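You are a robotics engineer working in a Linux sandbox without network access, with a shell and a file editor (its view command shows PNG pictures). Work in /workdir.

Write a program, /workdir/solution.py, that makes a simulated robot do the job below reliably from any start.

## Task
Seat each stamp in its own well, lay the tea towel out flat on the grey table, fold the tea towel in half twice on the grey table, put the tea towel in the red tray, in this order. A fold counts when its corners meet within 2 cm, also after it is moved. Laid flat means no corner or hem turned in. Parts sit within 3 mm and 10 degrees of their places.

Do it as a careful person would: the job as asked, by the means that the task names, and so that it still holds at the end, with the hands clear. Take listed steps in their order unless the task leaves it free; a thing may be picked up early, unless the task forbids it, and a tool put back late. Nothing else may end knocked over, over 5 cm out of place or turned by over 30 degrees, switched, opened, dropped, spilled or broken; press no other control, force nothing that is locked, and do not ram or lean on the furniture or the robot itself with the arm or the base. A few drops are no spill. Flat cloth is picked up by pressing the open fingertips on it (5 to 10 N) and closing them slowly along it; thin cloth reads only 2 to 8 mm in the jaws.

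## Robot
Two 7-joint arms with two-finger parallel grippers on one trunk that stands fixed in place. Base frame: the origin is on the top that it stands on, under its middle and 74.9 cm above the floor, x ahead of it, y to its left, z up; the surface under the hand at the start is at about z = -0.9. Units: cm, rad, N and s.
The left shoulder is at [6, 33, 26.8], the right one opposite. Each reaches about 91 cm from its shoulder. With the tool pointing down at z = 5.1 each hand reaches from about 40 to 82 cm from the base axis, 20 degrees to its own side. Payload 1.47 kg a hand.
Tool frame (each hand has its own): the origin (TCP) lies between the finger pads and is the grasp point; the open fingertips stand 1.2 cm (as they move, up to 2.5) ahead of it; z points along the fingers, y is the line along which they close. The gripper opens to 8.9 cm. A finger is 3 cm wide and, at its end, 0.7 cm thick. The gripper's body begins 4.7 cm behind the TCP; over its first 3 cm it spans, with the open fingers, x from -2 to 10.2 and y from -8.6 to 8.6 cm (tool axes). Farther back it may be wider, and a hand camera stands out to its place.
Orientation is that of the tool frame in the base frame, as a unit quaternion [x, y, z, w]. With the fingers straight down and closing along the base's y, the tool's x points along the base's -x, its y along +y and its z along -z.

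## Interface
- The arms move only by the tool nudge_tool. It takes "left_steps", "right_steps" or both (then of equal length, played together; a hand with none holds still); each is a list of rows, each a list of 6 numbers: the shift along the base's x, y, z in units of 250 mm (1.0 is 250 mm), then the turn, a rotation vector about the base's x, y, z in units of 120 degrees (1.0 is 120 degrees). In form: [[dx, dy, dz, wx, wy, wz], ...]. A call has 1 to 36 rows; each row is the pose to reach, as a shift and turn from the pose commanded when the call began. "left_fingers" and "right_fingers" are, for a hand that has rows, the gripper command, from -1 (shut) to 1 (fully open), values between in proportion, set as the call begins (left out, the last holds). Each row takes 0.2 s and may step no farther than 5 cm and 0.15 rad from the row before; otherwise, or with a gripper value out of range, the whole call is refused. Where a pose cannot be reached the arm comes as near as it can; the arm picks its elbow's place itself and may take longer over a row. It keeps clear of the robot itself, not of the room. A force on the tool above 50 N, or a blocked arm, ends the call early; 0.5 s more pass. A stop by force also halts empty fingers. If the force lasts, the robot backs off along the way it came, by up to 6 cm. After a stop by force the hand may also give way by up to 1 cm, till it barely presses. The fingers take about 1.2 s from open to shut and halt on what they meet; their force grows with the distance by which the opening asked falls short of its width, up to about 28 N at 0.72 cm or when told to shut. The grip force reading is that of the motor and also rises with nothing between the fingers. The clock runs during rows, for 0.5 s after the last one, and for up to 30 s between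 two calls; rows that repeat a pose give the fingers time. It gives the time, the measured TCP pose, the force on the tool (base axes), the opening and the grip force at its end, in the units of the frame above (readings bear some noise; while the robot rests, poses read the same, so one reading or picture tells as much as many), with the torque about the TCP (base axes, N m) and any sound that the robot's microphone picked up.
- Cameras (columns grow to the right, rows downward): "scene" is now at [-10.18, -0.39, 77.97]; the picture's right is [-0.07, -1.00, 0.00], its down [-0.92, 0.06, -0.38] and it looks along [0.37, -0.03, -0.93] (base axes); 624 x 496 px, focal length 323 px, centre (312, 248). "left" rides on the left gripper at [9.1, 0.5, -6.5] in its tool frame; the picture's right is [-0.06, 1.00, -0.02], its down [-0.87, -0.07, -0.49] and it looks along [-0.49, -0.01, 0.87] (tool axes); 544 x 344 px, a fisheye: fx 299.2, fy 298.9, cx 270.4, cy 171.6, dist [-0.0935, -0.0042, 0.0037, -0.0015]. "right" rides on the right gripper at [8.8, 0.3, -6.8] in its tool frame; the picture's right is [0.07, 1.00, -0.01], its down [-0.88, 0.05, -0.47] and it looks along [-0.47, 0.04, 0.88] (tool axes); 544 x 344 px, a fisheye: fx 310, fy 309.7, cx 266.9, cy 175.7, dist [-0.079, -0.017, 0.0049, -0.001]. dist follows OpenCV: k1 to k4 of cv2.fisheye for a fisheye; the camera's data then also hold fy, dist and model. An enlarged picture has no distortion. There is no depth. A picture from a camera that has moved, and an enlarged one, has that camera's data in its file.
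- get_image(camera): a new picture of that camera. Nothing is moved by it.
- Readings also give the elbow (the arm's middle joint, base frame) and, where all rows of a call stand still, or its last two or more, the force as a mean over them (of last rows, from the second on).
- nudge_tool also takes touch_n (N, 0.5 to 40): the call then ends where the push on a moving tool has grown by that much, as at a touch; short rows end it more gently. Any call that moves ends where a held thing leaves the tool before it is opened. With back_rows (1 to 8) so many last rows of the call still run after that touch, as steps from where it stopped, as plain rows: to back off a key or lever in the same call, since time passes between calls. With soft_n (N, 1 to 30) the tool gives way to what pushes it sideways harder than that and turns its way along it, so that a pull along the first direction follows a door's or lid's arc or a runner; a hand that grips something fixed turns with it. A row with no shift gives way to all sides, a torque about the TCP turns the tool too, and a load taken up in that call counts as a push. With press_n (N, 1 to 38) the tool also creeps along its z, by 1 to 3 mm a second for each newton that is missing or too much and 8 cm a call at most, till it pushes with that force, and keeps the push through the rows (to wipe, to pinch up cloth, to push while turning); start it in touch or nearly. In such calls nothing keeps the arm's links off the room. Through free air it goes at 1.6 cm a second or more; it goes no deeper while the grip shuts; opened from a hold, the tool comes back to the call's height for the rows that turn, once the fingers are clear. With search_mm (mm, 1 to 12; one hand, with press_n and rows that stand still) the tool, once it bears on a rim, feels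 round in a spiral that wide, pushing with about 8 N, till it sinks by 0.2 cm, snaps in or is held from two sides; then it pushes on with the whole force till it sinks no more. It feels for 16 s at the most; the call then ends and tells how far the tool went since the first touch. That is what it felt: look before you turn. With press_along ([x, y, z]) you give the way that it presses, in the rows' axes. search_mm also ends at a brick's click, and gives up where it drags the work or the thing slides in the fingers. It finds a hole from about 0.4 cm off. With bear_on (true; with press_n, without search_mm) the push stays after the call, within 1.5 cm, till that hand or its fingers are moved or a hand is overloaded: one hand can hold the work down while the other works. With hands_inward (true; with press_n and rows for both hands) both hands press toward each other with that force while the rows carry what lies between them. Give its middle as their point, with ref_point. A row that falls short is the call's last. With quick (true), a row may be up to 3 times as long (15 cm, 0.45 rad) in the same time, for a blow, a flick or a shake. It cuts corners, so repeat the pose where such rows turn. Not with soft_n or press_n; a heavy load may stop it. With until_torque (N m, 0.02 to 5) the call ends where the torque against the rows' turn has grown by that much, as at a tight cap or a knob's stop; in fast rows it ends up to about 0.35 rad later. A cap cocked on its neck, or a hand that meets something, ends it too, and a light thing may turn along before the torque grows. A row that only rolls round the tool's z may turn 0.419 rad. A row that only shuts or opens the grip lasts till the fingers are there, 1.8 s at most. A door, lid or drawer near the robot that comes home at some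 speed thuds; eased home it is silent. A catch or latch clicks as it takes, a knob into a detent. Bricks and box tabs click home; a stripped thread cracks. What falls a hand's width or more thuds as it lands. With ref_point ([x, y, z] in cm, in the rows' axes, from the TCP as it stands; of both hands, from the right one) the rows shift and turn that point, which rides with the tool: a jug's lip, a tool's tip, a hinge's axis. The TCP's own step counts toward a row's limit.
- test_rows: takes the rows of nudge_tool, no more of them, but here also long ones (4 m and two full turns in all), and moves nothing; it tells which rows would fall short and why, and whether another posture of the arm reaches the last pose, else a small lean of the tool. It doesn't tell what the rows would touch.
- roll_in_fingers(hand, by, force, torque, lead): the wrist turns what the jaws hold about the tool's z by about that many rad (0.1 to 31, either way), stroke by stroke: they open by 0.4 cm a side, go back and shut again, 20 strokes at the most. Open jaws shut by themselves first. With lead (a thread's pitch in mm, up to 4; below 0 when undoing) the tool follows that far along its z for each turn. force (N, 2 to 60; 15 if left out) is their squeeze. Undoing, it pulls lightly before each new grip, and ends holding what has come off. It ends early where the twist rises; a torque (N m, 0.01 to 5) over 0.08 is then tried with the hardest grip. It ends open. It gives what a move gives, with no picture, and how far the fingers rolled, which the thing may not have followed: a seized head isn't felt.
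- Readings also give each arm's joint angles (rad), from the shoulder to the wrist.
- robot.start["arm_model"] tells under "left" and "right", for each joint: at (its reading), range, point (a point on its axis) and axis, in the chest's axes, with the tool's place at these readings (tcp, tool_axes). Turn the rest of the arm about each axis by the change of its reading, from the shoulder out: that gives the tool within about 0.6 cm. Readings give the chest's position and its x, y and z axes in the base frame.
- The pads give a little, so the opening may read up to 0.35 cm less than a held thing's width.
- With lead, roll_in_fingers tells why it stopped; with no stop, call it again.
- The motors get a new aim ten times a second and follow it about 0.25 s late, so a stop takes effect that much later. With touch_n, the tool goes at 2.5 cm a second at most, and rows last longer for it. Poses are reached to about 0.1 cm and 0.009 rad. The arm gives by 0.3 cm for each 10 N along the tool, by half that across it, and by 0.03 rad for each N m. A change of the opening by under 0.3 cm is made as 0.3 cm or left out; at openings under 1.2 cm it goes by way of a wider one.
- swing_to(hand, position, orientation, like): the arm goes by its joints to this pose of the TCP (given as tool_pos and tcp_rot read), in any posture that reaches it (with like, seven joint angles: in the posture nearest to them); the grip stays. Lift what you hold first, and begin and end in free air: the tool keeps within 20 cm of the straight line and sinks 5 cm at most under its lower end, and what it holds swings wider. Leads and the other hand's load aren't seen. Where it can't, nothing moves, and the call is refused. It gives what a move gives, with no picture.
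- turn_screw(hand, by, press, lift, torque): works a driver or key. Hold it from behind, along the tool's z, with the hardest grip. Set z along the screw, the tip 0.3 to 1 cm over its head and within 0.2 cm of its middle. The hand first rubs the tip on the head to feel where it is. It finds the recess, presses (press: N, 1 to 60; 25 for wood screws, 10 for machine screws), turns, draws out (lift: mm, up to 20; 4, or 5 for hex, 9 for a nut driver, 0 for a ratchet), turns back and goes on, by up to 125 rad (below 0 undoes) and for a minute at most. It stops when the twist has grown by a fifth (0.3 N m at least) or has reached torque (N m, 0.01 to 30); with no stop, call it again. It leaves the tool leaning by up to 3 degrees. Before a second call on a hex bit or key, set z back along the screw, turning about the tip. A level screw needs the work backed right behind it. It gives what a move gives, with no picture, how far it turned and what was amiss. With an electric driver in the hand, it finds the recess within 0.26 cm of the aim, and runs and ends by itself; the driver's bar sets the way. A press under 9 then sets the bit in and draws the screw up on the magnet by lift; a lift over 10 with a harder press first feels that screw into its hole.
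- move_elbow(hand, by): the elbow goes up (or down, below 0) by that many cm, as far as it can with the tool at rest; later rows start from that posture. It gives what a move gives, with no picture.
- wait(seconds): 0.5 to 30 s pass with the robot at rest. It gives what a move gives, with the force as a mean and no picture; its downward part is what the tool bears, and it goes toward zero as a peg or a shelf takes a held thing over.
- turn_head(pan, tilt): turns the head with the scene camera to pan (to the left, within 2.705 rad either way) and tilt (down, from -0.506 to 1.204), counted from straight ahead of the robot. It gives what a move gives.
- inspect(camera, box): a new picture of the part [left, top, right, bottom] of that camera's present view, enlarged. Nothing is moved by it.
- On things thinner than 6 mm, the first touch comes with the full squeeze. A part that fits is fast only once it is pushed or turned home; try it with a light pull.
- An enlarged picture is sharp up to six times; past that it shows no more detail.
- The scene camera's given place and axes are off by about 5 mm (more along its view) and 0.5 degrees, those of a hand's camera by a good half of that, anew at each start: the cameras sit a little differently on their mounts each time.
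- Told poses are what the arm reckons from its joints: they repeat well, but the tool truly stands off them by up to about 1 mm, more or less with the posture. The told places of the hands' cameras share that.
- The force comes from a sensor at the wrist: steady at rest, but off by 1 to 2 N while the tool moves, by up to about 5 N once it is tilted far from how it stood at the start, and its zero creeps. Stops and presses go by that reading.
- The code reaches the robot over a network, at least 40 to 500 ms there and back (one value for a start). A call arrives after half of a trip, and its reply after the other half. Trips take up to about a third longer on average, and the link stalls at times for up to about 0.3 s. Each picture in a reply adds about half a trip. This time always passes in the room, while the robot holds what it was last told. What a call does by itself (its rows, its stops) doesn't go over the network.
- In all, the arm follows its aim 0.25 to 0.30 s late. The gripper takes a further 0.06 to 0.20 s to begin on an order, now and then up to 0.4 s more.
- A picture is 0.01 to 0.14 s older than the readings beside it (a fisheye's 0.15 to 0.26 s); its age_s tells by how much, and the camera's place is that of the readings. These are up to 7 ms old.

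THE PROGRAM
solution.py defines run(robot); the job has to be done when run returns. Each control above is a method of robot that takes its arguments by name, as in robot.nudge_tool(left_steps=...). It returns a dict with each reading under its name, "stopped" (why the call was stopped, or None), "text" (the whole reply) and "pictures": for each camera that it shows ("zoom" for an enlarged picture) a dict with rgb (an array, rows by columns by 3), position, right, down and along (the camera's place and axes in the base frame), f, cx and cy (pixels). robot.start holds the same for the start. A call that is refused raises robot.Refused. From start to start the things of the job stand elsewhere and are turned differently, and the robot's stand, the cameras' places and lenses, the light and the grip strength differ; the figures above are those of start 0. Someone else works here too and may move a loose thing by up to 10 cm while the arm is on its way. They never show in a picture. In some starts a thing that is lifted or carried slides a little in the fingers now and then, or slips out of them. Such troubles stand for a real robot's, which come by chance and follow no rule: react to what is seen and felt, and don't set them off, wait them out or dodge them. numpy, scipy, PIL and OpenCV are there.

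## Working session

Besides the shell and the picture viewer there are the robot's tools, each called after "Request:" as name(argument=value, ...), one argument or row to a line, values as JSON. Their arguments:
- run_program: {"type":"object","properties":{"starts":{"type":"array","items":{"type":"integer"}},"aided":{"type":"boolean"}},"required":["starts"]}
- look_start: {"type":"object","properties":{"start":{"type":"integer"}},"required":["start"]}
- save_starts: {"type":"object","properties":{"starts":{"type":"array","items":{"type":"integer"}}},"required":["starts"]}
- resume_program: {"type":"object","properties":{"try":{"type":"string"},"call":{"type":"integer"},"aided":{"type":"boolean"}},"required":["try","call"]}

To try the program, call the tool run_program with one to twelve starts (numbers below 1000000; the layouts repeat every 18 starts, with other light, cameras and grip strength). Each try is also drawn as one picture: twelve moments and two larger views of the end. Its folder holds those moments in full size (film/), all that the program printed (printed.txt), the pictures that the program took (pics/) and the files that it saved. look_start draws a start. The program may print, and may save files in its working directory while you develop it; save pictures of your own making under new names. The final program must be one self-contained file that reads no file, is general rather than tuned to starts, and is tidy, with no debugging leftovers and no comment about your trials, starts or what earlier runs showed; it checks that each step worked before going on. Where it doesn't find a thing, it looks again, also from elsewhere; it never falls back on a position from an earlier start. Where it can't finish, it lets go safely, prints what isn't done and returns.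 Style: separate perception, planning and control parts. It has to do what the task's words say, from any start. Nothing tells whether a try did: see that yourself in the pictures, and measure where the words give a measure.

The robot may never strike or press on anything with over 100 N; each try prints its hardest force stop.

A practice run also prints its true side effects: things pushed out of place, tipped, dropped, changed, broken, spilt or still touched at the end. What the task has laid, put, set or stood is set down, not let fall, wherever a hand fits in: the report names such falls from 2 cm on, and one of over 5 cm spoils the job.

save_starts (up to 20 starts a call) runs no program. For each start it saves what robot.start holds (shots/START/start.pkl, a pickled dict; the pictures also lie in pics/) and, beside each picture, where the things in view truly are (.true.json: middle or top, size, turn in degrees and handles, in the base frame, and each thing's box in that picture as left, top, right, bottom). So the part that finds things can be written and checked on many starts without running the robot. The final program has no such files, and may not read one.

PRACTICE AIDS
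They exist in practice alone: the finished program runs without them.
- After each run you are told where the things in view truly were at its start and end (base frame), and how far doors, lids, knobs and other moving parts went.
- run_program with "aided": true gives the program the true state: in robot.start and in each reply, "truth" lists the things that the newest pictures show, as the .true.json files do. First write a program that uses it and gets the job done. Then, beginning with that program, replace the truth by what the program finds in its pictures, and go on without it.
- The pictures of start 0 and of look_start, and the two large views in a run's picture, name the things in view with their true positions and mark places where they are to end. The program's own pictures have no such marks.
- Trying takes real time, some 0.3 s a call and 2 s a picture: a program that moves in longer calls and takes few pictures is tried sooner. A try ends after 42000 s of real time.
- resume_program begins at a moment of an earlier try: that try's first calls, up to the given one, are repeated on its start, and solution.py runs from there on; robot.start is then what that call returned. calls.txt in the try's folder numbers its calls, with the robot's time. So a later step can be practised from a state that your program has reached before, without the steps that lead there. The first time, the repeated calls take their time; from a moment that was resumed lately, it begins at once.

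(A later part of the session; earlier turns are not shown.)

```bash
cd /workdir && wc -l src/*.py && cat src/a_base.py
```

```text
   329 src/a_base.py
   264 src/b_see.py
   276 src/c_stamps.py
   223 src/d_towel.py
    85 src/f_plan.py
   131 src/g_plan.py
   280 src/h_job.py
   533 src/i_towel.py
    55 src/z_run.py
  2176 total
"""Seat the stamps, then lay out, fold twice and put away the tea towel.

Units are cm, rad and N in the robot's base frame. The file has four parts: geometry and
control, perception, planning, and the steps of the job.
"""
from collections import namedtuple
from contextlib import suppress
from copy import copy

import cv2
import numpy as np
from scipy import ndimage as ndi
from scipy.optimize import least_squares, linear_sum_assignment
from scipy.spatial.transform import Rotation

HANDS = ("left", "right")
SIDE = {"left": 1, "right": -1}
OTHER = {"left": "right", "right": "left"}
SHOULDER = {"left": np.array([6.0, 33.0]), "right": np.array([6.0, -33.0])}
FULL_OPENING = 8.9
TIP = 2.55            # the nearly shut fingertips stand this far ahead of the TCP
ELBOW_RADIUS = 5.5
ELBOW_LIMIT = 3.13    # folded farther, the arm swings its elbow out by itself
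LONGEST_STRETCH = 64.2
UP = np.array([0.0, 0.0, 1.0])
# Balls that cover a hand with its camera: x, y, z in the tool frame, and the radius.
HAND_BALLS = np.array([[9, 0, -7, 3.5], [0, 3.5, -8, 4.5], [0, -3.5, -8, 4.5], [0, 0, -16, 5.5], [0, 0, -25, 5.5]])


class Setback(Exception):
    """A step did not work out; the caller looks again and retries or gives up."""


# ======================================================================================
# Geometry
# ======================================================================================

def wrap(angle, period=2 * np.pi):
    return (angle + period / 2) % period - period / 2


def norm(v):
    return np.linalg.norm(v, axis=-1)


def unit(v):
    v = np.asarray(v, float)
    return v / np.maximum(norm(v), 1e-9)[..., None]


def cross(a, b):
    return a[..., 0] * b[..., 1] - a[..., 1] * b[..., 0]


def heading(v):
    return np.arctan2(v[1], v[0])


def direction(angle):
    return np.stack([np.cos(angle), np.sin(angle)], -1)


def turned(v, angle):
    c, s = np.cos(angle), np.sin(angle)
    return np.asarray(v, float) @ np.array([[c, s], [-s, c]])


def at(p, z):
    """The point or points p at the height z."""
    p = np.asarray(p, float)[..., :2]
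    return np.concatenate([p, np.full(p.shape[:-1] + (1,), z)], -1)


def leaning(lean):
    """The rotation that swings a downward axis toward the level vector lean, by its length."""
    return Rotation.from_rotvec([lean[1], -lean[0], 0.0]).as_matrix()


def tool_axes(yaw, lean=(0.0, 0.0)):
    """Fingers down, the camera's side toward yaw, and then leant."""
    c, s = np.cos(yaw), np.sin(yaw)
    return leaning(lean) @ np.array([[c, s, 0.0], [s, -c, 0.0], [0.0, 0.0, -1.0]])


def yaw_and_lean(axes):
    z = axes[:, 2]
    lean = unit(z[:2]) * np.arctan2(norm(z[:2]), -z[2])
    return heading(leaning(-lean) @ axes[:, 0]), lean


def tip_ahead(opening):
    """How far the fingertips stand ahead of the TCP."""
    return np.interp(opening, (3, 4, 6, FULL_OPENING), (TIP, 2.48, 2.15, 1.29))


def azimuth(hand, p):
    return heading(np.asarray(p[:2]) - SHOULDER[hand])


def reach_lean(hand, p):
    """The lean that keeps the arm off its own base when near, and off its full length when far."""
    out = p[..., :2] - SHOULDER[hand]
    nearest = np.interp(p[..., 2], (5, 17), (24, 30))
    farthest = 7.6 + np.sqrt(62.5 ** 2 - np.minimum(p[..., 2] - 2, 58) ** 2)
    return unit(out) * (norm(out) - np.clip(norm(out), nearest, farthest))[..., None] / 24


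def arm_stretch(hand, tips, along):
    """How far the wrist is from the shoulder while the fingers point along that axis."""
    back = at(SHOULDER[hand], 26.8) - tips + (24.7 + TIP) * along
    return np.hypot(back @ along, norm(np.cross(back, along)) - 7.6)


class Line(namedtuple("Line", "point normal")):
    """A line on the table, with the side that counts as positive."""

    def distance(self, points):
        return (np.asarray(points)[..., :2] - self.point) @ self.normal

    def foot(self, point, distance=0.0):
        """The nearest point that lies at that distance from the line."""
        return point + (distance - self.distance(point)) * self.normal

    def x_at(self, y):
        return self.point[0] - (y - self.point[1]) * self.normal[1] / self.normal[0]


# ======================================================================================
# Control
# ======================================================================================

Pose = namedtuple("Pose", "position yaw lean", defaults=(None, (0.0, 0.0)))


def exact_pose(hand, position, axes):
    """The pose that gives the tool just these axes, whatever lean its reach would add."""
    yaw, lean = yaw_and_lean(axes)
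    return Pose(position, yaw, lean - reach_lean(hand, position))


class Linkage:
    """One arm's joints, to foresee where its elbow goes."""

    def __init__(self, model, chest):
        self.model = {key: np.array(model[key], float) for key in ("at", "point", "axis", "tcp", "tool_axes")}
        self.chest = np.array(chest, float)

    def _pose(self, joints):
        """The tool's position and axes, the Jacobian (m and rad) and the elbow."""
        model, turn, origin, points, axes = self.model, np.eye(3), self.chest, [], []
        turns = Rotation.from_rotvec(model["axis"] * (joints - model["at"])[:, None]).as_matrix()
        for point, axis, own in zip(model["point"], model["axis"], turns):
            points.append(origin + turn @ point)
            axes.append(turn @ axis)
            origin, turn = origin + turn @ (point - own @ point), turn @ own
        tcp = origin + turn @ model["tcp"]
        jacobian = np.c_[np.cross(axes, tcp - np.array(points)) / 100, axes].T
        return tcp, turn @ model["tool_axes"].T, jacobian, points[3]

    def follow(self, joints, rows, free=1.0):
        """The joints and the elbow at each row, as the free joints make the least moves."""
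        postures, elbows = [], []
        for position, axes in rows:
            for share in (0.5, 1.0, 1.0):
                tcp, now, jacobian, elbow = self._pose(joints)
                jacobian = jacobian * free
                error = np.r_[(position - tcp) / 100, Rotation.from_matrix(axes @ now.T).as_rotvec()]
                move = jacobian.T @ np.linalg.solve(jacobian @ jacobian.T + 1e-4 * np.eye(6), error)
                joints = joints + share * move / max(1.0, norm(move) / 0.6)
            postures.append(joints)
            elbows.append(elbow)
        return np.array(postures), np.array(elbows)

    def swivelled(self, joints, row, twist):
        """The posture for the same pose of the tool in which the third joint reads twist."""
        q = joints
        guess = np.array([q[0] + q[2] - twist, q[1] * np.cos(q[2]), twist, q[3], 0.0, q[5], q[6] + q[4] * np.cos(q[5])])
        return self.follow(guess, [row] * 3, np.arange(7) != 2)[0][-1]


class Arms:
    """Moves the hands through lists of poses and keeps the newest readings."""

    def __init__(self, robot):
        self.robot = robot
        self.readings = robot.start
        self.linkages = {hand: Linkage(robot.start["arm_model"][hand], robot.start["chest position"])
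                         for hand in HANDS}
        self.wall = None      # the line behind the robot that the elbows keep clear of
        self.gripping = set()

    def call(self, name, **arguments):
        try:
            reply = getattr(self.robot, name)(**arguments)
        except self.robot.Refused as refusal:
            raise Setback(str(refusal)) from refusal
        if "left_tool_pos" in reply:
            self.readings = reply
        return reply

    def position(self, hand):
        return np.array(self.readings[hand + "_tool_pos"], float)

    def axes(self, hand):
        return Rotation.from_quat(self.readings[hand + "_tcp_rot"]).as_matrix()

    def yaw(self, hand):
        return yaw_and_lean(self.axes(hand))[0]

    def joints(self, hand):
        return np.array(self.readings[hand + "_joint angles"], float)

    def opening(self, hand):
        return self.readings[hand + "_grip_width"]

    def squeeze(self, hand):
        return self.readings[hand + "_grasp_force"]

    def force(self, hand):
        return np.array(self.readings[hand + "_wrist_force"], float)

    def span(self):
        return norm(self.position("left") - self.position("right"))

    def _state(self, hand):
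        """Position, lean and yaw in one vector; the yaw counts the turns of the wrist."""
        p = self.position(hand)
        yaw, lean = yaw_and_lean(self.axes(hand))
        wound = azimuth(hand, p) + SIDE[hand] * self.joints(hand)[6]
        return np.r_[p, lean - reach_lean(hand, p), wound + wrap(yaw - wound)]

    def _rows(self, routes, step):
        """Cut routes into short rows; the hands pass their poses at the same time."""
        rows = {hand: [self._state(hand)] for hand in routes}
        for poses in zip(*routes.values()):
            legs, effort, shares = {}, np.full(40, 1e-6), np.linspace(0, 1, 41)
            for hand, pose in zip(routes, poses):
                last, ahead = rows[hand][-1], azimuth(hand, pose.position)
                yaw = last[5] if pose.yaw is None else ahead + wrap(pose.yaw - ahead)
                legs[hand] = np.r_[pose.position, pose.lean, yaw] - last
                fine = last + np.outer(shares, legs[hand])
                fine[:, 3:5] += reach_lean(hand, fine)
                steps = np.diff(fine, axis=0)
                effort = np.max([effort, norm(steps[:, :3]) / step, norm(steps[:, 3:]) / 0.13], 0)
            effort = np.r_[0, np.cumsum(effort)]
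            shares = np.interp(np.linspace(0, effort[-1], 2 + int(effort[-1]))[1:], effort, shares)
            for hand, leg in legs.items():
                rows[hand] += list(rows[hand][-1] + np.outer(shares, leg))
        return {hand: [(r[:3], tool_axes(r[5], r[3:5] + reach_lean(hand, r))) for r in rows[hand]] for hand in rows}

    def _mind_elbow(self, hand, rows):
        """Change the arm's posture first if it has drifted or would bring the elbow near the wall."""
        linkage, joints = self.linkages[hand], self.joints(hand)
        enough = min(ELBOW_RADIUS + 3, self.wall.distance(self.readings[hand + "_elbow"]) - 0.7)

        def room(start):
            postures, elbows = linkage.follow(start, rows[1:])
            if postures[:, 3].max() > max(ELBOW_LIMIT, joints[3] + 0.01):
                return 0.0
            return min(self.wall.distance(elbows).min(), ELBOW_RADIUS + 3)

        present = room(joints)
        drifted = abs(joints[2]) > 0.7 and hand not in self.gripping and self.position(hand)[2] > 10
        if present >= enough and not drifted:
            return
        postures = [linkage.swivelled(joints, rows[0], twist) for twist in (0.0, -0.5, 0.5)]
        rooms = [room(posture) for posture in postures]
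        if max(rooms + [present]) < min(enough, ELBOW_RADIUS + 1.5):
            raise Setback(f"the {hand} elbow has no room")
        if max(rooms) >= present + (0.0 if drifted else 0.5):
            self.call("swing_to", hand=hand, position=self.position(hand).tolist(),
                      orientation=list(self.readings[hand + "_tcp_rot"]), like=postures[np.argmax(rooms)].tolist())

    def _mind_hands(self, rows):
        """Refuse rows that bring the two hands together."""
        left, right = (np.array([p + HAND_BALLS[:, :3] @ axes.T
                                 for p, axes in rows.get(hand, [(self.position(hand), self.axes(hand))])])
                       for hand in HANDS)
        gaps = (norm(left[:, :, None] - right[:, None]) - HAND_BALLS[:, 3:] - HAND_BALLS[:, 3]).min((1, 2))
        if gaps.min() < min(1.5, gaps[0] - 0.2):
            raise Setback("the hands would meet")

    def move(self, routes, step=4.5, opening=None, **options):
        """Take each hand through its pose or poses. Tells whether a touch ended the move."""
        routes = {hand: [r] if isinstance(r, Pose) else r for hand, r in routes.items()}
        rows = self._rows(routes, step)
        self._mind_hands(rows)
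        for hand in rows if self.wall else ():
            self._mind_elbow(hand, rows[hand])
        while any(len(r) > 1 for r in rows.values()):
            steps = {hand: np.array([np.r_[(p - r[0][0]) / 25,
                                           Rotation.from_matrix(m @ r[0][1].T).as_rotvec() / np.radians(120)]
                                     for p, m in r[1:37]]) for hand, r in rows.items()}
            count = min(np.argmax(np.r_[norm(s[:, 3:]) > 0.98, True]) for s in steps.values())
            stopped = self._nudge({hand: s[:count] for hand, s in steps.items()}, opening, options)
            if not stopped:
                rows = {hand: r[count:] for hand, r in rows.items()}
            elif "left the tool" in stopped and not self.gripping & set(routes):
                return self.move(routes, step, opening, **options)
            elif "touch_n" in options and "left the tool" not in stopped and "blocked" not in stopped:
                return True
            else:
                raise Setback(stopped)
        return False

    def go(self, hand, position, yaw=None, lean=(0.0, 0.0), **options):
        return self.move({hand: Pose(position, yaw, lean)}, **options)

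    def shifted(self, hand, offset):
        """The hand's present pose, moved by an offset."""
        state = self._state(hand)
        return Pose(state[:3] + offset, None, state[3:5])

    def shift(self, hands, offset, **options):
        return self.move({hand: self.shifted(hand, offset) for hand in hands}, **options)

    def stay(self, hands, opening=None, rows=1, **options):
        """Keep the hands where they are, while the fingers move or the tools press."""
        self._nudge({hand: np.zeros((rows, 6)) for hand in hands}, opening, options)

    def _nudge(self, steps, opening, options):
        arguments = {hand + "_steps": s.tolist() for hand, s in steps.items()}
        if opening is not None:
            command = float(np.clip(2 * opening / FULL_OPENING - 1, -1, 1))
            arguments.update({hand + "_fingers": command for hand in steps})
            self.gripping = self.gripping | set(steps) if opening == 0 else self.gripping - set(steps)
        return self.call("nudge_tool", **arguments, **options)["stopped"]
```

```bash
cd /workdir && cat src/b_see.py
```

```text
# ======================================================================================
# Perception: cameras
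# ======================================================================================

GLARE = 249


class View:
    """A picture with its camera, a pinhole or a fisheye."""

    def __init__(self, picture):
        self.rgb = np.asarray(picture["rgb"])
        self.position = np.array(picture["position"], float)
        self.axes = np.array([picture["right"], picture["down"], picture["along"]], float)
        self.focal = np.array([picture["f"], picture.get("fy", picture["f"])], float)
        self.centre = np.array([picture["cx"], picture["cy"]], float)
        self.dist = picture["dist"] if picture.get("model") == "fisheye" else None

    def corrected(self, error):
        """The same picture from a camera shifted and turned by error, in its own axes."""
        view = copy(self)
        view.position = self.position + error[:3] @ self.axes
        view.axes = Rotation.from_rotvec(error[3:]).as_matrix() @ self.axes
        return view

    def project(self, points):
        q = (np.asarray(points, float) - self.position) @ self.axes.T
        if self.dist is None:
            return q[..., :2] / np.maximum(q[..., 2:], 1e-3) * self.focal + self.centre
        angle = np.arctan2(norm(q[..., :2]), q[..., 2])
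        bent = angle * (1 + sum(k * np.minimum(angle, 1.2) ** (2 * i + 2) for i, k in enumerate(self.dist)))
        return unit(q[..., :2]) * bent[..., None] * self.focal + self.centre

    def shows(self, points, margin=2):
        pixels = self.project(points)
        return ((pixels > margin) & (pixels < np.array(self.rgb.shape[1::-1]) - 1 - margin)).all(-1)

    def slide(self, points, z):
        """Where the lines of sight through the points meet the height z."""
        sight = np.asarray(points, float) - self.position
        return self.position + sight * (z - self.position[2]) / sight[..., 2:]


class Cameras:
    """Takes enlarged pictures of places given in the base frame."""

    def __init__(self, arms):
        self.arms = arms
        self.whole = {}
        self.errors = {}      # how each camera is off on its mount, once that is measured
        self.greys = {}       # the table's colour as each camera sees it
        for name in ("scene",) + HANDS:
            view = self.whole[name] = View(arms.call("get_image", camera=name)["pictures"][name])
            if name in HANDS:
                view.position = (view.position - arms.position(name)) @ arms.axes(name)
                view.axes = view.axes @ arms.axes(name)

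    def look(self, name, centre, reach):
        """A picture of all within reach (one figure, or one each for x and y) of centre."""
        self.arms.call("wait", seconds=0.5)       # pictures lag, so the arm must have settled
        points = centre + at(direction(np.linspace(0, 2 * np.pi, 17)) * reach, 0.0)
        if name in HANDS:
            points = (points - self.arms.position(name)) @ self.arms.axes(name)
        whole = self.whole[name]
        pixels, size = whole.project(points), np.array(whole.rgb.shape[1::-1])
        low = np.clip(pixels.min(0), 0, size - 40)
        high = np.clip(pixels.max(0), low + 40, size)
        box = [int(v) for v in (*low, *high)]
        view = View(self.arms.call("inspect", camera=name, box=box)["pictures"]["zoom"])
        return view.corrected(self.errors.get(name, np.zeros(6)))

    def plan(self, name, centre, reach, cell):
        """The same as a plan. Wide views renew the table's colour, close ones rely on it."""
        plan = Plan(self.look(name, centre, reach), centre, reach, cell, self.greys.get(name), cell > 0.06)
        self.greys.setdefault(name, plan.grey)
        return plan


class Plan:
    """A picture laid onto a level plane: rows run along x, columns along y.

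    yellow and red are colour ratios counted from the table's grey, so that shade and the
    camera's cast drop out. Where there is glare, a channel is at the top of its range and gives no tint.
    """

    def __init__(self, view, centre, reach, cell, grey=None, renew=True):
        self.view, self.cell, self.z = view, cell, centre[2]
        self.low, high = centre[:2] - reach, centre[:2] + reach
        ticks = [np.arange(self.low[i], high[i], cell) for i in (0, 1)]
        self.xy = np.stack(np.meshgrid(*ticks, indexing="ij"), -1)
        points = at(self.xy, self.z)
        pixels = view.project(points).astype(np.float32)
        smooth = cv2.GaussianBlur(view.rgb.astype(np.float32), (0, 0), 0.6)
        self.rgb = cv2.remap(smooth, pixels[..., 0], pixels[..., 1], cv2.INTER_LINEAR)
        self.light = self.rgb.max(-1)
        self.shown = view.shows(points)
        self.seen = self.shown & (self.light > 45)
        self.glare = self.light > GLARE
        log = np.log(self.rgb + 4.0)
        self.grey = self._commonest_grey(*chroma(log), grey) if renew or grey is None else grey
        log -= (self.grey[1] / 2, -self.grey[1] / 2, -self.grey[0])
        self.yellow, self.red = chroma(np.where(self.rgb > GLARE, log.max(-1, keepdims=True), log))

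    def _commonest_grey(self, yellow, red, expected):
        pale = self.seen & (np.abs(yellow) < 0.6) & (np.abs(red) < 0.45) & ~self.glare
        if expected is not None:
            pale &= (np.abs(yellow - expected[0]) < 0.022) & (np.abs(red - expected[1]) < 0.15)
        if pale.sum() < 200:
            return expected or (0.0, 0.0)
        counts, edges = np.histogram(yellow[pale], 240, (-0.6, 0.6))
        peak = edges[ndi.gaussian_filter1d(counts.astype(float), 1).argmax()] + 0.0025
        near = pale & (np.abs(yellow - peak) < 0.015)
        return np.median(yellow[near]), np.median(red[near])

    def sample(self, image, points):
        index = (np.asarray(points)[..., :2] - self.low) / self.cell
        values = ndi.map_coordinates(image.astype(np.float32), index.reshape(-1, 2).T, order=1)
        return values.reshape(index.shape[:-1])

    def grown(self, mask, by):
        """The mask widened by that many cm, or narrowed if below 0."""
        if by < 0:
            return ~self.grown(~mask, -by)
        away = cv2.distanceTransform((~mask).astype(np.uint8), cv2.DIST_L2, 5)
        return away <= max(1.0, by / self.cell)

    def opened(self, mask, by):
        return self.grown(self.grown(mask, -by), by)

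    def closed(self, mask, by):
        return self.grown(self.grown(mask, by), -by)

    def area(self, mask):
        return mask.sum() * self.cell ** 2

    def outline(self, mask, spacing=0.1):
        """The anticlockwise outline of the mask's largest part."""
        contours = cv2.findContours(mask.astype(np.uint8), cv2.RETR_EXTERNAL, cv2.CHAIN_APPROX_NONE)[0]
        line = max(contours, key=cv2.contourArea)[:, 0, ::-1] * self.cell + self.low
        line = ndi.gaussian_filter1d(line, 1.0, axis=0, mode="wrap")
        return resampled(line if cross(line, np.roll(line, -1, 0)).sum() > 0 else line[::-1], spacing)

    def parts(self, mask, least, most=np.inf):
        """The mask's connected parts whose area lies between these bounds."""
        labels = ndi.label(mask)[0]
        areas = np.bincount(labels.ravel()) * self.cell ** 2
        return [labels == i for i in range(1, len(areas)) if least < areas[i] < most]

    def blurred(self, image, by):
        return cv2.GaussianBlur(image.astype(np.float32), (0, 0), by / self.cell)


def chroma(log):
    return (log[..., 0] + log[..., 1]) / 2 - log[..., 2], log[..., 0] - log[..., 1]


def resampled(loop, spacing):
    loop = np.vstack([loop, loop[:1]])
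    along = np.r_[0, np.cumsum(norm(np.diff(loop, axis=0)))]
    ticks = np.arange(0, along[-1], spacing)
    return np.c_[np.interp(ticks, along, loop[:, 0]), np.interp(ticks, along, loop[:, 1])]


def largest(mask, weight=None):
    labels, count = ndi.label(mask)
    if count == 0:
        return mask
    return labels == 1 + np.argmax(ndi.sum(mask if weight is None else weight, labels, range(1, count + 1)))


def hull(mask):
    if not mask.any():
        return mask
    corners = cv2.convexHull(np.argwhere(mask)[:, ::-1].astype(np.int32))
    return cv2.fillConvexPoly(np.zeros(mask.shape, np.uint8), corners, 1) > 0


class Box(namedtuple("Box", "centre size yaw")):
    """A level rectangle; size[0] is its extent along yaw."""

    @classmethod
    def around(cls, points):
        """The least one around the points, with its yaw within 45 degrees of x."""
        centre, size, degrees = cv2.minAreaRect(np.asarray(points, np.float32))
        swapped = round(degrees / 90) % 2
        return cls(np.array(centre), np.array(size[::-1] if swapped else size),
                   np.radians(degrees - 90 * round(degrees / 90)))

    def point(self, ahead, left):
        """The point at those fractions (-1 to 1) of the half extents."""
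        return self.centre + turned(self.size / 2 * (ahead, left), self.yaw)

    def lengthwise(self, about):
        """The same rectangle, with its yaw along its long side and as near as can be to about."""
        yaw = self.yaw + (np.pi / 2 if self.size[1] > self.size[0] else 0.0)
        return Box(self.centre, np.sort(self.size)[::-1], about + wrap(yaw - about, np.pi))

    def corners(self):
        return np.array([self.point(*f) for f in ((1, 1), (-1, 1), (-1, -1), (1, -1))])

    def depth(self, points):
        """How far the points lie inside."""
        return (self.size / 2 - np.abs(turned(np.asarray(points)[..., :2] - self.centre, -self.yaw))).min(-1)

    def edge(self, ahead):
        """The far (1) or near (-1) edge, with the inside as its positive side."""
        return Line(self.point(ahead, 0), -ahead * direction(self.yaw))


# ======================================================================================
# Perception: table and tray
# ======================================================================================

TABLE_DEPTH = 79.0
EDGE_ROUNDING = 0.35      # the table's edge lies so far beyond its level top
TRAY_HEIGHT, TRAY_FLOOR = 2.9, 0.4


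def bare_table(plan):
    grey = plan.seen & (np.abs(plan.yellow) < 0.03) & (np.abs(plan.red) < 0.04)
    return largest(plan.opened(plan.closed(grey, plan.cell), 0.6))


def find_table(plan):
    """The table's top, from its far edge and its ends."""
    bare = bare_table(plan)
    rim = plan.xy[bare & (np.cumsum(bare[::-1], 0)[::-1] == 1)]
    yaws = np.arange(-0.3, 0.3, 0.002)
    depths = direction(yaws) @ rim.T
    middles = np.median(depths, 1)
    best = np.exp(-((depths - middles[:, None]) / 0.4) ** 2).sum(1).argmax()
    right, left = np.percentile(turned(plan.xy[bare], -yaws[best])[:, 1], (0.1, 99.9))
    centre = turned((middles[best] - TABLE_DEPTH / 2, (left + right) / 2), yaws[best])
    return Box(centre, np.array([TABLE_DEPTH, left - right]), yaws[best])


def with_edge_of(table, seen):
    """The table, moved so that its far edge lies where a closer picture shows it."""
    if np.abs(table.edge(1).distance(seen.corners()[[0, 3]])).max() > 3:
        return table
    aside = turned(table.centre - seen.centre, -seen.yaw)[1]
    return Box(seen.centre + turned((EDGE_ROUNDING, aside), seen.yaw), table.size, seen.yaw)


def tray_mask(plan):
    broad = plan.opened(plan.red > 0.45, 3.0)
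    return plan.grown(broad, 1.6) & (plan.red > 0.3)


def find_tray(plan):
    """The outline of the tray, empty or loaded, or None: where both its floor and its rim can be."""
    for red in (largest(tray_mask(plan)), hull(largest(plan.red > 0.4))):
        red &= plan.sample(red, plan.view.slide(at(plan.xy, plan.z + TRAY_HEIGHT), plan.z)) > 0.5
        box = Box.around(plan.xy[red]) if plan.area(red) > 450 else None
        if box and 19.5 < box.size.min() < 28 and 25 < box.size.max() < 34:
            return box
    return None


def load_of(tray, plan):
    """The outline of what lies in the tray, or None."""
    pale = largest(plan.opened(plan.closed((tray.depth(plan.xy) > 0) & plan.seen & (plan.red < 0.3), 0.4), 1.5))
    return Box.around(plan.xy[pale]).lengthwise(tray.yaw) if plan.area(pale) > 50 else None
```

```bash
cd /workdir && sed -n 1,420p src/i_towel.py
```

```text
# ======================================================================================
# The job: the tray and the towel
# ======================================================================================

WIDE_PINCH = 4.5      # an opening that gathers all the layers under the fingers
NARROW_PINCH = 3.4    # one that takes the top layer alone
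FINGER_WIDTH = 3.0
EDGE_GAP = 1.4        # between the table's edge and a hem that is to be scooped up


class Tray:
    """Slides the tray out of the towel's way and home again, with the left hand."""

    HAND = "left"

    def __init__(self, bench):
        self.bench, self.arms = bench, bench.arms
        self.home = None
        self.box = None       # its outline, as last seen
        self.plan = None      # of its inside
        self.load = None      # the outline of what lay in it then

    def find(self):
        """Its outline, as the hand's camera sees it."""
        self.bench.park()
        rough = find_tray(self.bench.cameras.plan("scene", self.bench.over((42, 30), 0), np.array([27, 34]), 0.2))
        for target in ([rough.centre] if rough else []) + [(42, 36), (42, 20)]:
            target = self.bench.over(target, 0)
            self.arms.move({self.HAND: viewpoint(self.HAND, target, 46, 0.36)}, opening=FULL_OPENING)
            plan = self.bench.cameras.plan(self.HAND, target, np.array([24, 30]), 0.15)
            box = find_tray(plan)
            if box:
                box = self.box = box.lengthwise(0.0)
                self.plan = Plan(plan.view, self.bench.over(box.centre, 1.5), 20, 0.1, plan.grey, False)
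                self.load = load_of(box, self.plan)
                return box
        raise Setback("the tray was not found")

    def make_room(self, up_to):
        """Slide it to the left along the table's far edge, so that its right wall stands at that y."""
        table, box = self.bench.table, self.find()
        self.home = self.home or box
        y = min(up_to, table.point(0.5, 1)[1] - 4 - box.size[1]) + box.size[1] / 2
        return self._slide(box, np.array([table.edge(1).x_at(y) - 2 - box.size[0] / 2, y]), table.yaw)

    def present(self):
        """Slide it to where both hands reach into it."""
        return self._slide(self.find(), np.array([41.0, 24.0]), self.bench.table.yaw)

    def put_back(self):
        if self.home:
            self._slide(self.find(), self.home.centre, self.home.yaw)

    def _slide(self, box, centre, yaw):
        """Take the tray by the middle of its right wall and slide it. Gives where it then stands."""
        arms, hand, over, grip = self.arms, self.HAND, self.bench.over, (0, -0.98)
        for _ in range(4):
            way = [box._replace(centre=box.centre + share * (centre - box.centre), yaw=box.yaw + share * (yaw - box.yaw))
                   for share in (0.25, 0.5, 0.75, 1.0)]
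            if norm(way[-1].corners() - box.corners()).max() < 2:
                return box
            with suppress(Setback):
                arms.move({hand: [Pose(over(box.point(*grip), z), box.yaw) for z in (12, 6.2)]}, opening=2.8)
                if not arms.shift([hand], -2.1 * UP, step=0.5, touch_n=5):
                    arms.stay([hand], 0)
                    arms.move({hand: [Pose(over(stop.point(*grip), 4.1), stop.yaw) for stop in way]}, step=2)
            arms.stay([hand], 2.5)
            arms.shift([hand], 10 * UP)
            box = self.find()
        raise Setback("the tray does not slide")


class Towel:
    """Ways to see and to handle the towel, in a lane between the board and the tray."""

    def __init__(self, bench, tray):
        self.bench, self.arms, self.cameras, self.over, self.tray = bench, bench.arms, bench.cameras, bench.over, tray
        self.lane = max(bench.board.corners()[:, 1].max() + TOWEL_LENGTH / 2 + 3.5, 0.0)
        self.edge = bench.table.edge(1).x_at(self.lane)
        self.released = np.array([self.edge, self.lane])      # where the fingers last let go of it
        self.plan = None      # in which it was last measured

    def spot(self, back, left=0.0):
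        """The point so far back from the table's far edge, and to the left of the lane's middle."""
        table = self.bench.table
        return (table.edge(1).x_at(self.lane), self.lane) + turned((-back, left + 20 * table.yaw), table.yaw)

    def outline(self, plan, flat=False, convex=False):
        on_table = self.bench.table.depth(plan.xy) > (0.2 if flat else 1.0)
        mask = towel_mask(plan, on_table & (self.bench.board.depth(plan.xy) < 0), self.tray.box, convex)
        if plan.area(mask) < 8:
            raise Setback("the towel is not in sight")
        return plan.outline(plan.closed(mask, 1.0) if flat else mask)

    def look(self, camera="scene"):
        plan = self.cameras.plan(camera, self.over((37, self.lane + 2), 0), np.array([29, 33]), 0.125)
        outline = self.outline(plan)
        return outline, find_corners(plan, outline)

    def measure(self):
        """See the flat or folded towel and the table's edge from above, with the camera that was calibrated."""
        self.bench.park()
        above = viewpoint("right", self.over(self.spot(21), 0), 52, 0.36, 0.0, (0.36, 0))
        self.arms.move({"right": above}, opening=FULL_OPENING)
        self.plan = self.cameras.plan("right", self.over(self.spot(21), 0.3), np.array([27, 28]), 0.1)
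        self.bench.table = with_edge_of(self.bench.table, find_table(self.plan))
        return fit_sheet(self.outline(self.plan, flat=True, convex=True))

    def pair(self, middle, height, span, across=np.pi / 2, yaws=(0.0, 0.0), lean=(0.0, 0.0)):
        """Poses for both hands; across is the heading from the right to the left one, and yaws count from it."""
        return {hand: Pose(self.over(middle + SIDE[hand] * span / 2 * direction(across), height), across + yaw, lean)
                for hand, yaw in zip(HANDS, yaws)}

    def through(self, *pairs, **options):
        return self.arms.move({hand: [pair[hand] for pair in pairs] for hand in HANDS}, **options)

    def holds(self, hand):
        return hand in self.arms.gripping and self.arms.opening(hand) > 0.04

    def check(self, hands=HANDS):
        if not all(self.holds(hand) for hand in hands):
            raise Setback("the towel is not in the fingers")

    def carry(self, *pairs, step=3.0):
        self.through(*pairs, step=step)
        self.check()

    def press_on(self, hands, force):
        for _ in range(6):
            self.arms.stay(hands, rows=4, press_n=force)
            if all(self.arms.force(hand)[2] > 0.4 * force for hand in hands):
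                return
        raise Setback("the fingers do not reach the towel")

    def pinch(self, hands):
        """Press the open fingertips on the cloth, close them along it and lift. Tells whether it is held."""
        self.arms.stay(hands, rows=3, press_n=10)
        self.arms.stay(hands, 1.25, press_n=10)
        self.arms.stay(hands, 0.5)
        return self.shut_and_lift(hands)

    def shut_and_lift(self, hands):
        arms = self.arms
        with suppress(Setback):
            arms.shift(hands, 0.3 * UP, opening=0)
            arms.stay(hands, 0, rows=2)
            arms.shift(hands, 1.5 * UP, step=1)
        return all(self.holds(hand) for hand in hands)

    def unpinch(self, hands):
        """Open the fingers while they press, which draws the pinched ridge flat again."""
        self.released = np.mean([self.arms.position(hand)[:2] for hand in hands], 0)
        self.arms.stay(hands, rows=2, press_n=5)
        self.arms.stay(hands, 3.0, press_n=5)
        self.arms.stay(hands, 6.0, rows=2, press_n=5)

    def sweep(self, hands, outward):
        """One finger pins the cloth while the other, as they open, strokes it in that direction."""
        self.press_on(hands, 4)
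        for opening in (2.85, 4.45, 6.05):
            self.arms.shift(hands, 0.8 * outward, step=0.4, opening=opening, press_n=4)
        self.arms.shift(hands, 7 * UP, step=2)

    def set_down(self, hand):
        """Lay what the hand holds down in the lane."""
        place = np.clip(self.arms.position(hand)[:2], (22, self.lane - 17), (self.edge - 13, self.lane + 18))
        with suppress(Setback):
            self.arms.go(hand, self.over(place, 4.0), step=3)
            self.unpinch([hand])
        self.arms.stay([hand], 6.0)
        self.arms.shift([hand], 10 * UP, step=3)

    def let_go(self):
        """Put down whatever is held and park the hands."""
        for hand in sorted(HANDS, key=lambda hand: (self.holds(hand), self.arms.position(hand)[0])):
            with suppress(Setback):
                if self.holds(hand):
                    self.set_down(hand)
                else:
                    self.arms.stay([hand], max(3.0, self.arms.opening(hand)))
                    self.arms.shift([hand], max(0.0, 14 - self.arms.position(hand)[2]) * UP)
                self.bench.park([hand])


class Spreading(Towel):
    """Lays the towel out flat: by the two corners of a long hem it is drawn over the table's edge."""

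    handled = False       # whether it may lie in folds from an earlier go

    def run(self, handled):
        self.handled = handled
        self.tray.make_room(self.lane + TOWEL_LENGTH / 2 + 6.5)
        self.bench.park()
        self._take_long_hem()
        self._lay_down()
        return self._smooth()

    def _abreast(self, x, height, span, yaws=(0.0, 0.0), lean=0.0, aside=0.0):
        """The hands on either side of the lane, in line with the table's edge."""
        return self.pair(self.spot(self.edge - x, aside), height, span, np.pi / 2 + self.bench.table.yaw,
                         np.subtract(yaws, np.pi / 2), (lean, 0.0))

    def _take_long_hem(self):
        """Get hold of one corner, and fan the towel out so that its neighbour on a long hem comes free."""
        first = first_corner(*self.look(), self.released)
        hand, other, side = first.hand, OTHER[first.hand], SIDE[first.hand]
        if side * (first.tip[1] - self.lane) < -14:
            self.bench.park([other], 48)
        self._take(hand, first)
        tail = self._hang_out(hand) if self.handled or not first.true else self._turn_heap(hand)
        outline, corners = self.look()
        if not first.true and any(corner.true for corner in corners):
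            raise Setback("a corner has only now come free")
        end = far_end(outline, corners, tail, hand, self.arms.position(hand)[:2])
        twist = np.pi if end.outward[0] > -0.3 else 0.0
        self._take(other, end, twist)
        self._fan_out(hand, np.array([-0.63, np.pi / 2 - twist])[::side] * side)
        second = partner(self.look()[1], hand, self.arms.position(hand)[:2])
        if second is None:
            raise Setback("no long hem was found")
        self._take(other, second)

    def _take(self, hand, corner, twist=0.0):
        """Look at the corner from close by and pinch it."""
        def pose(height):
            place, yaw = corner_grip(corner)
            return Pose(self.over(place, height), yaw + twist)

        for opening in np.linspace(NARROW_PINCH if self.handled else WIDE_PINCH, WIDE_PINCH, 4):
            self.arms.move({hand: pose(13)}, opening=opening)
            plan = self.cameras.plan(hand, self.over(corner.tip, 0.1), 10, 0.08)
            corner = seen_again(corner, plan, self.outline(plan))
            if corner is None:
                raise Setback("the corner has moved")
            self.arms.move({hand: pose(tip_ahead(opening) + 0.7)}, step=3)
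            if self.pinch([hand]):
                return
        raise Setback("the towel cannot be pinched")

    def _turn_heap(self, hand):
        """Drag the held corner round to the hand's own side. Gives the direction in which the far end lies."""
        side = SIDE[hand]
        self.arms.move({hand: [Pose(self.over((21, self.lane + 10 * side), 7), 0.4 * side),
                               Pose(self.over((31, self.lane + 23 * side), 9), -0.1 * side)]}, step=3)
        self.check([hand])
        return 1.0, -0.5 * side

    def _hang_out(self, hand):
        """Let the towel hang and trail it along the lane. Gives the direction in which the far end lies."""
        side = SIDE[hand]
        self.arms.move({hand: [Pose(self.over(self.arms.position(hand), 12)), Pose(self.over((30, self.lane), 38)),
                               Pose(self.over((18, self.lane - 4 * side), 55), -1.7 * side)]}, step=4)
        self.arms.stay([hand], rows=3)
        self.check([hand])
        self.arms.go(hand, self.over((58, self.lane + 14 * side), 22), -1.7 * side, step=3)
        self.check([hand])
        return -1.0, -0.4 * side

    def _fan_out(self, hand, yaws):
        """Stretch the towel between the hands and drag it broadside on; then only that hand holds on."""
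        def hold(x, height, lean=0.0):
            return self._abreast(x, height, span, yaws, lean, 2 + 3 * SIDE[hand])

        span, other = self._stretch(36, 32, yaws, 47, -0.2) - 1.5, OTHER[hand]
        self.carry(hold(22, 36, -0.4), step=2)
        self.arms.stay(HANDS, rows=3)
        self.carry(hold(34, 23, -0.3), hold(self.edge - 5, 9), step=2.5)
        self.arms.go(other, self.over(self.arms.position(other), 4.5))
        self.arms.stay([other], 6.0)
        self.arms.shift([other], 10 * UP, step=3)
        self.bench.park([other])

    def _stretch(self, x, height, yaws, most, lean=0.0):
        """Raise both hands, swing them round to the sides of the lane and draw the towel taut. Gives their span."""
        self.arms.move({hand: Pose(self.over(self.arms.position(hand), 16)) for hand in HANDS}, step=3.5)
        span, (left, right) = max(self.arms.span(), 24), (self.arms.position(hand)[:2] for hand in HANDS)
        halfway = self.pair((left + right) / 4 + (x / 2, self.lane / 2), (16 + height) / 2, span,
                            heading(unit(left - right) + (0, 1)), np.subtract(yaws, np.pi / 2), (lean / 2, 0.0))
        self.carry(halfway, self._abreast(x, height, span, yaws, lean), step=3.5)
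        self.through(self._abreast(x, height, max(most, span), yaws, lean), step=0.3, touch_n=2.5)
        self.check()
        return self.arms.span()

    def _lay_down(self):
        def hold(x, height, lean=0.0):
            return self._abreast(x, height, span, lean=lean)

        span = self._stretch(48, 37, (0.0, 0.0), TOWEL_LENGTH + 1) - 0.7
        if not TOWEL_LENGTH - 12 < span < TOWEL_LENGTH - 0.5:
            raise Setback("this is not a long hem")
        end = self.edge - TOWEL_WIDTH - 2
        self.carry(hold(self.edge + 3, 36, 0.3), hold(self.edge + 3, 19, 0.3), step=2)
        self.carry(hold(self.edge - 12, 10), hold(end - 1.5, 6), hold(end + 0.5, 3.2), step=2.2)
        self.unpinch(HANDS)
        self.arms.shift(HANDS, np.array([-1.5, 0, 0]), step=0.5, press_n=4)
        self.arms.shift(HANDS, 6 * UP, step=3)

    def _smooth(self):
        """Stroke the wrinkles out, pull the towel square, and see that nothing is turned in."""
        sheet = self.measure()
        for attempt in range(6):
            if sheet.lacking.max() > 11 or sheet.gaps.max() > 4:
                raise Setback("the towel did not open")
            strokes = (hem_strokes(sheet) if attempt < 3 else []) or squaring_strokes(sheet)
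            if not strokes:
                break
            for left, right, by in strokes:
                self._pull(sheet.inside(left), sheet.inside(right), by)
            sheet = self.measure()
        for _ in range(2):
            if sheet.gaps.max() > 0.85:
                for corner in np.flatnonzero(sheet.gaps > 0.85):
                    self._iron(sheet, corner)
                sheet = self.measure()
        if not (lies_flat(sheet) and all(stripes_at(self.plan, sheet, corner, corner ^ 1) > 0.55 for corner in range(4))):
            raise Setback("a corner or a hem is turned in")
        return sheet

    def _pull(self, left, right, by):
        """Press the fingertips on two points of the towel and slide them apart."""
        arms, points, aside = self.arms, dict(zip(HANDS, (left, right))), self._abreast(38, 14, 44)
        near, far = sorted(HANDS, key=lambda hand: points[hand][0])
        yaws = {near: 1.3 * SIDE[near] * (abs(left[1] - right[1]) < 20), far: 0.0}
        self.through(aside, opening=1.5)
        for hand in (near, far):
            arms.go(hand, self.over(points[hand], 7), yaws[hand])
        arms.move({hand: Pose(self.over(points[hand], 3.0), yaws[hand]) for hand in HANDS}, step=3)
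        arms.stay(HANDS, rows=2, press_n=4)
        arms.move({hand: arms.shifted(hand, at(SIDE[hand] * by * unit(left - right), 0)) for hand in HANDS},
                  step=0.4, press_n=4)
        for hand in (far, near):
            arms.move({hand: [arms.shifted(hand, 5 * UP), aside[hand]]})

    def _iron(self, sheet, corner):
        """Flatten a ridge or a tip that stands up at a corner."""
        hand, outward = HANDS[corner // 2], unit(sheet.corners[corner] - sheet.inside(corner))
        self.through(self._abreast(38, 14, 44), opening=1.25)
        self.arms.move({hand: [Pose(self.over(sheet.inside(corner, 1.9), z), wrap(heading(outward) + np.pi / 2, np.pi))
                               for z in (7, 3.0)]}, step=3.5)
        self.sweep([hand], at(outward, 0))


class Folding(Towel):
    """Folds the towel and carries it. All its layers are taken at once, by scooping them up at the table's edge."""

    def first_fold(self, flat):
        self._fold(FLAT, flat, -0.3, HANDS)
        return self._crease(HALVED, FLAT.scoop, print_row_shows)

    def second_fold(self, half):
        self._fold(HALVED, half, 0.05, ["left"])
        return self._crease(QUARTERED, HALVED.scoop, stripes_show)

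    def put_in_tray(self, packet):
        """Turn the folded towel round, take it by its open end and lay it into the tray."""
        arms, scoop = self.arms, QUARTERED.scoop
        self.bench.park()
        self._slide(QUARTERED, packet.rolled(2))
        tray = self.tray.present()
        self._take_far_edge(QUARTERED, self.measure())
        span = norm(self._tips("left") - self._tips("right"))
        arms.move({hand: scoop.way(hand, self._tips(hand), self.bench.table.yaw, PEELING) for hand in HANDS}, step=2)
        feet = {hand: self.over(tray.point(1, 0) + turned((-6.2, SIDE[hand] * span / 2), tray.yaw), TRAY_FLOOR) for hand in HANDS}
        for stops in (LAYING[:1], LAYING[1:]):
            arms.move({hand: scoop.way(hand, feet[hand], tray.yaw, stops) for hand in HANDS}, step=1.5)
            arms.stay(HANDS, rows=3)
            self.check()
        self._release(scoop, tray.yaw, OFF_THE_LOAD)
        self._pat(scoop, tray.yaw, {hand: feet[hand] + at(1.5 * direction(tray.yaw), QUARTERED.height) for hand in HANDS})
        self._check_load()

    def take_from_tray(self):
        """Bring a towel that landed badly in the tray back onto the table."""
        self.tray.find()
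        if self.tray.load:
            self.arms.move({"left": [Pose(self.over(self.tray.load.centre, z), 0.0) for z in (14, 4.4)]}, 3, WIDE_PINCH)
            self.press_on(["left"], 6)
            if self.pinch(["left"]):
                self.arms.move({"left": [Pose(self.over(point, 42)) for point in (self.tray.load.centre, self.spot(22))]}, 3)
            self.let_go()

    def _check_load(self):
        self.tray.find()
        load = self.tray.load
        if not (load and np.abs(load.size - QUARTERED.size - 0.7).max() < 2.8
                and stripes_show(self.tray.plan, Sheet(load.corners(), np.zeros(4), 0.0).rolled(2))):
            raise Setback("the towel does not lie folded in the tray")

    @staticmethod
    def _in_shape(stage, sheet):
        sheet = stage.facing(sheet)
        if sheet is None:
            raise Setback("the towel's corners do not meet")
        return sheet

    def _tips(self, hand):
        return self.arms.position(hand) + tip_ahead(self.arms.opening(hand)) * self.arms.axes(hand)[:, 2]

    def _goal(self, stage):
        """Where the middle of the towel's far edge has to lie."""
        return self.spot(EDGE_GAP, 0 if stage is FLAT else -self.lane)

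    def _fold(self, stage, sheet, spare, guides):
        """Lay the far hem onto the near one, in line with the corners that the guiding hands see.

        The hem is carried taut, or its middle would droop backward, and is eased just before it lands.
        The fingertips stop short of the near hem by the length of cloth that they hold, and by spare for its bend.
        """
        def swing(part, ease):
            ways = {hand: turned(self._inset(hand, near[hand]) - starts[hand], -yaw) for hand in HANDS}
            aside = np.mean([ways[hand][1] for hand in guides])
            feet = {hand: starts[hand] + turned((ways[hand][0] + held[hand] + spare, aside - SIDE[hand] * ease), yaw)
                    for hand in HANDS}
            self.arms.move({hand: scoop.folding_arc(hand, self.over(starts[hand], height), self.over(feet[hand], height), yaw)[part]
                            for hand in HANDS}, step=2)
            self.check()

        scoop, held, near = self._take_far_edge(stage, sheet)
        yaw, height, give = self.bench.table.yaw, 0.5 + 1.7 * stage.height, 0.006 * stage.size[1]
        self.arms.move({hand: self.arms.shifted(hand, at(turned((0, 5 * give * SIDE[hand]), yaw), 0)) for hand in HANDS},
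```

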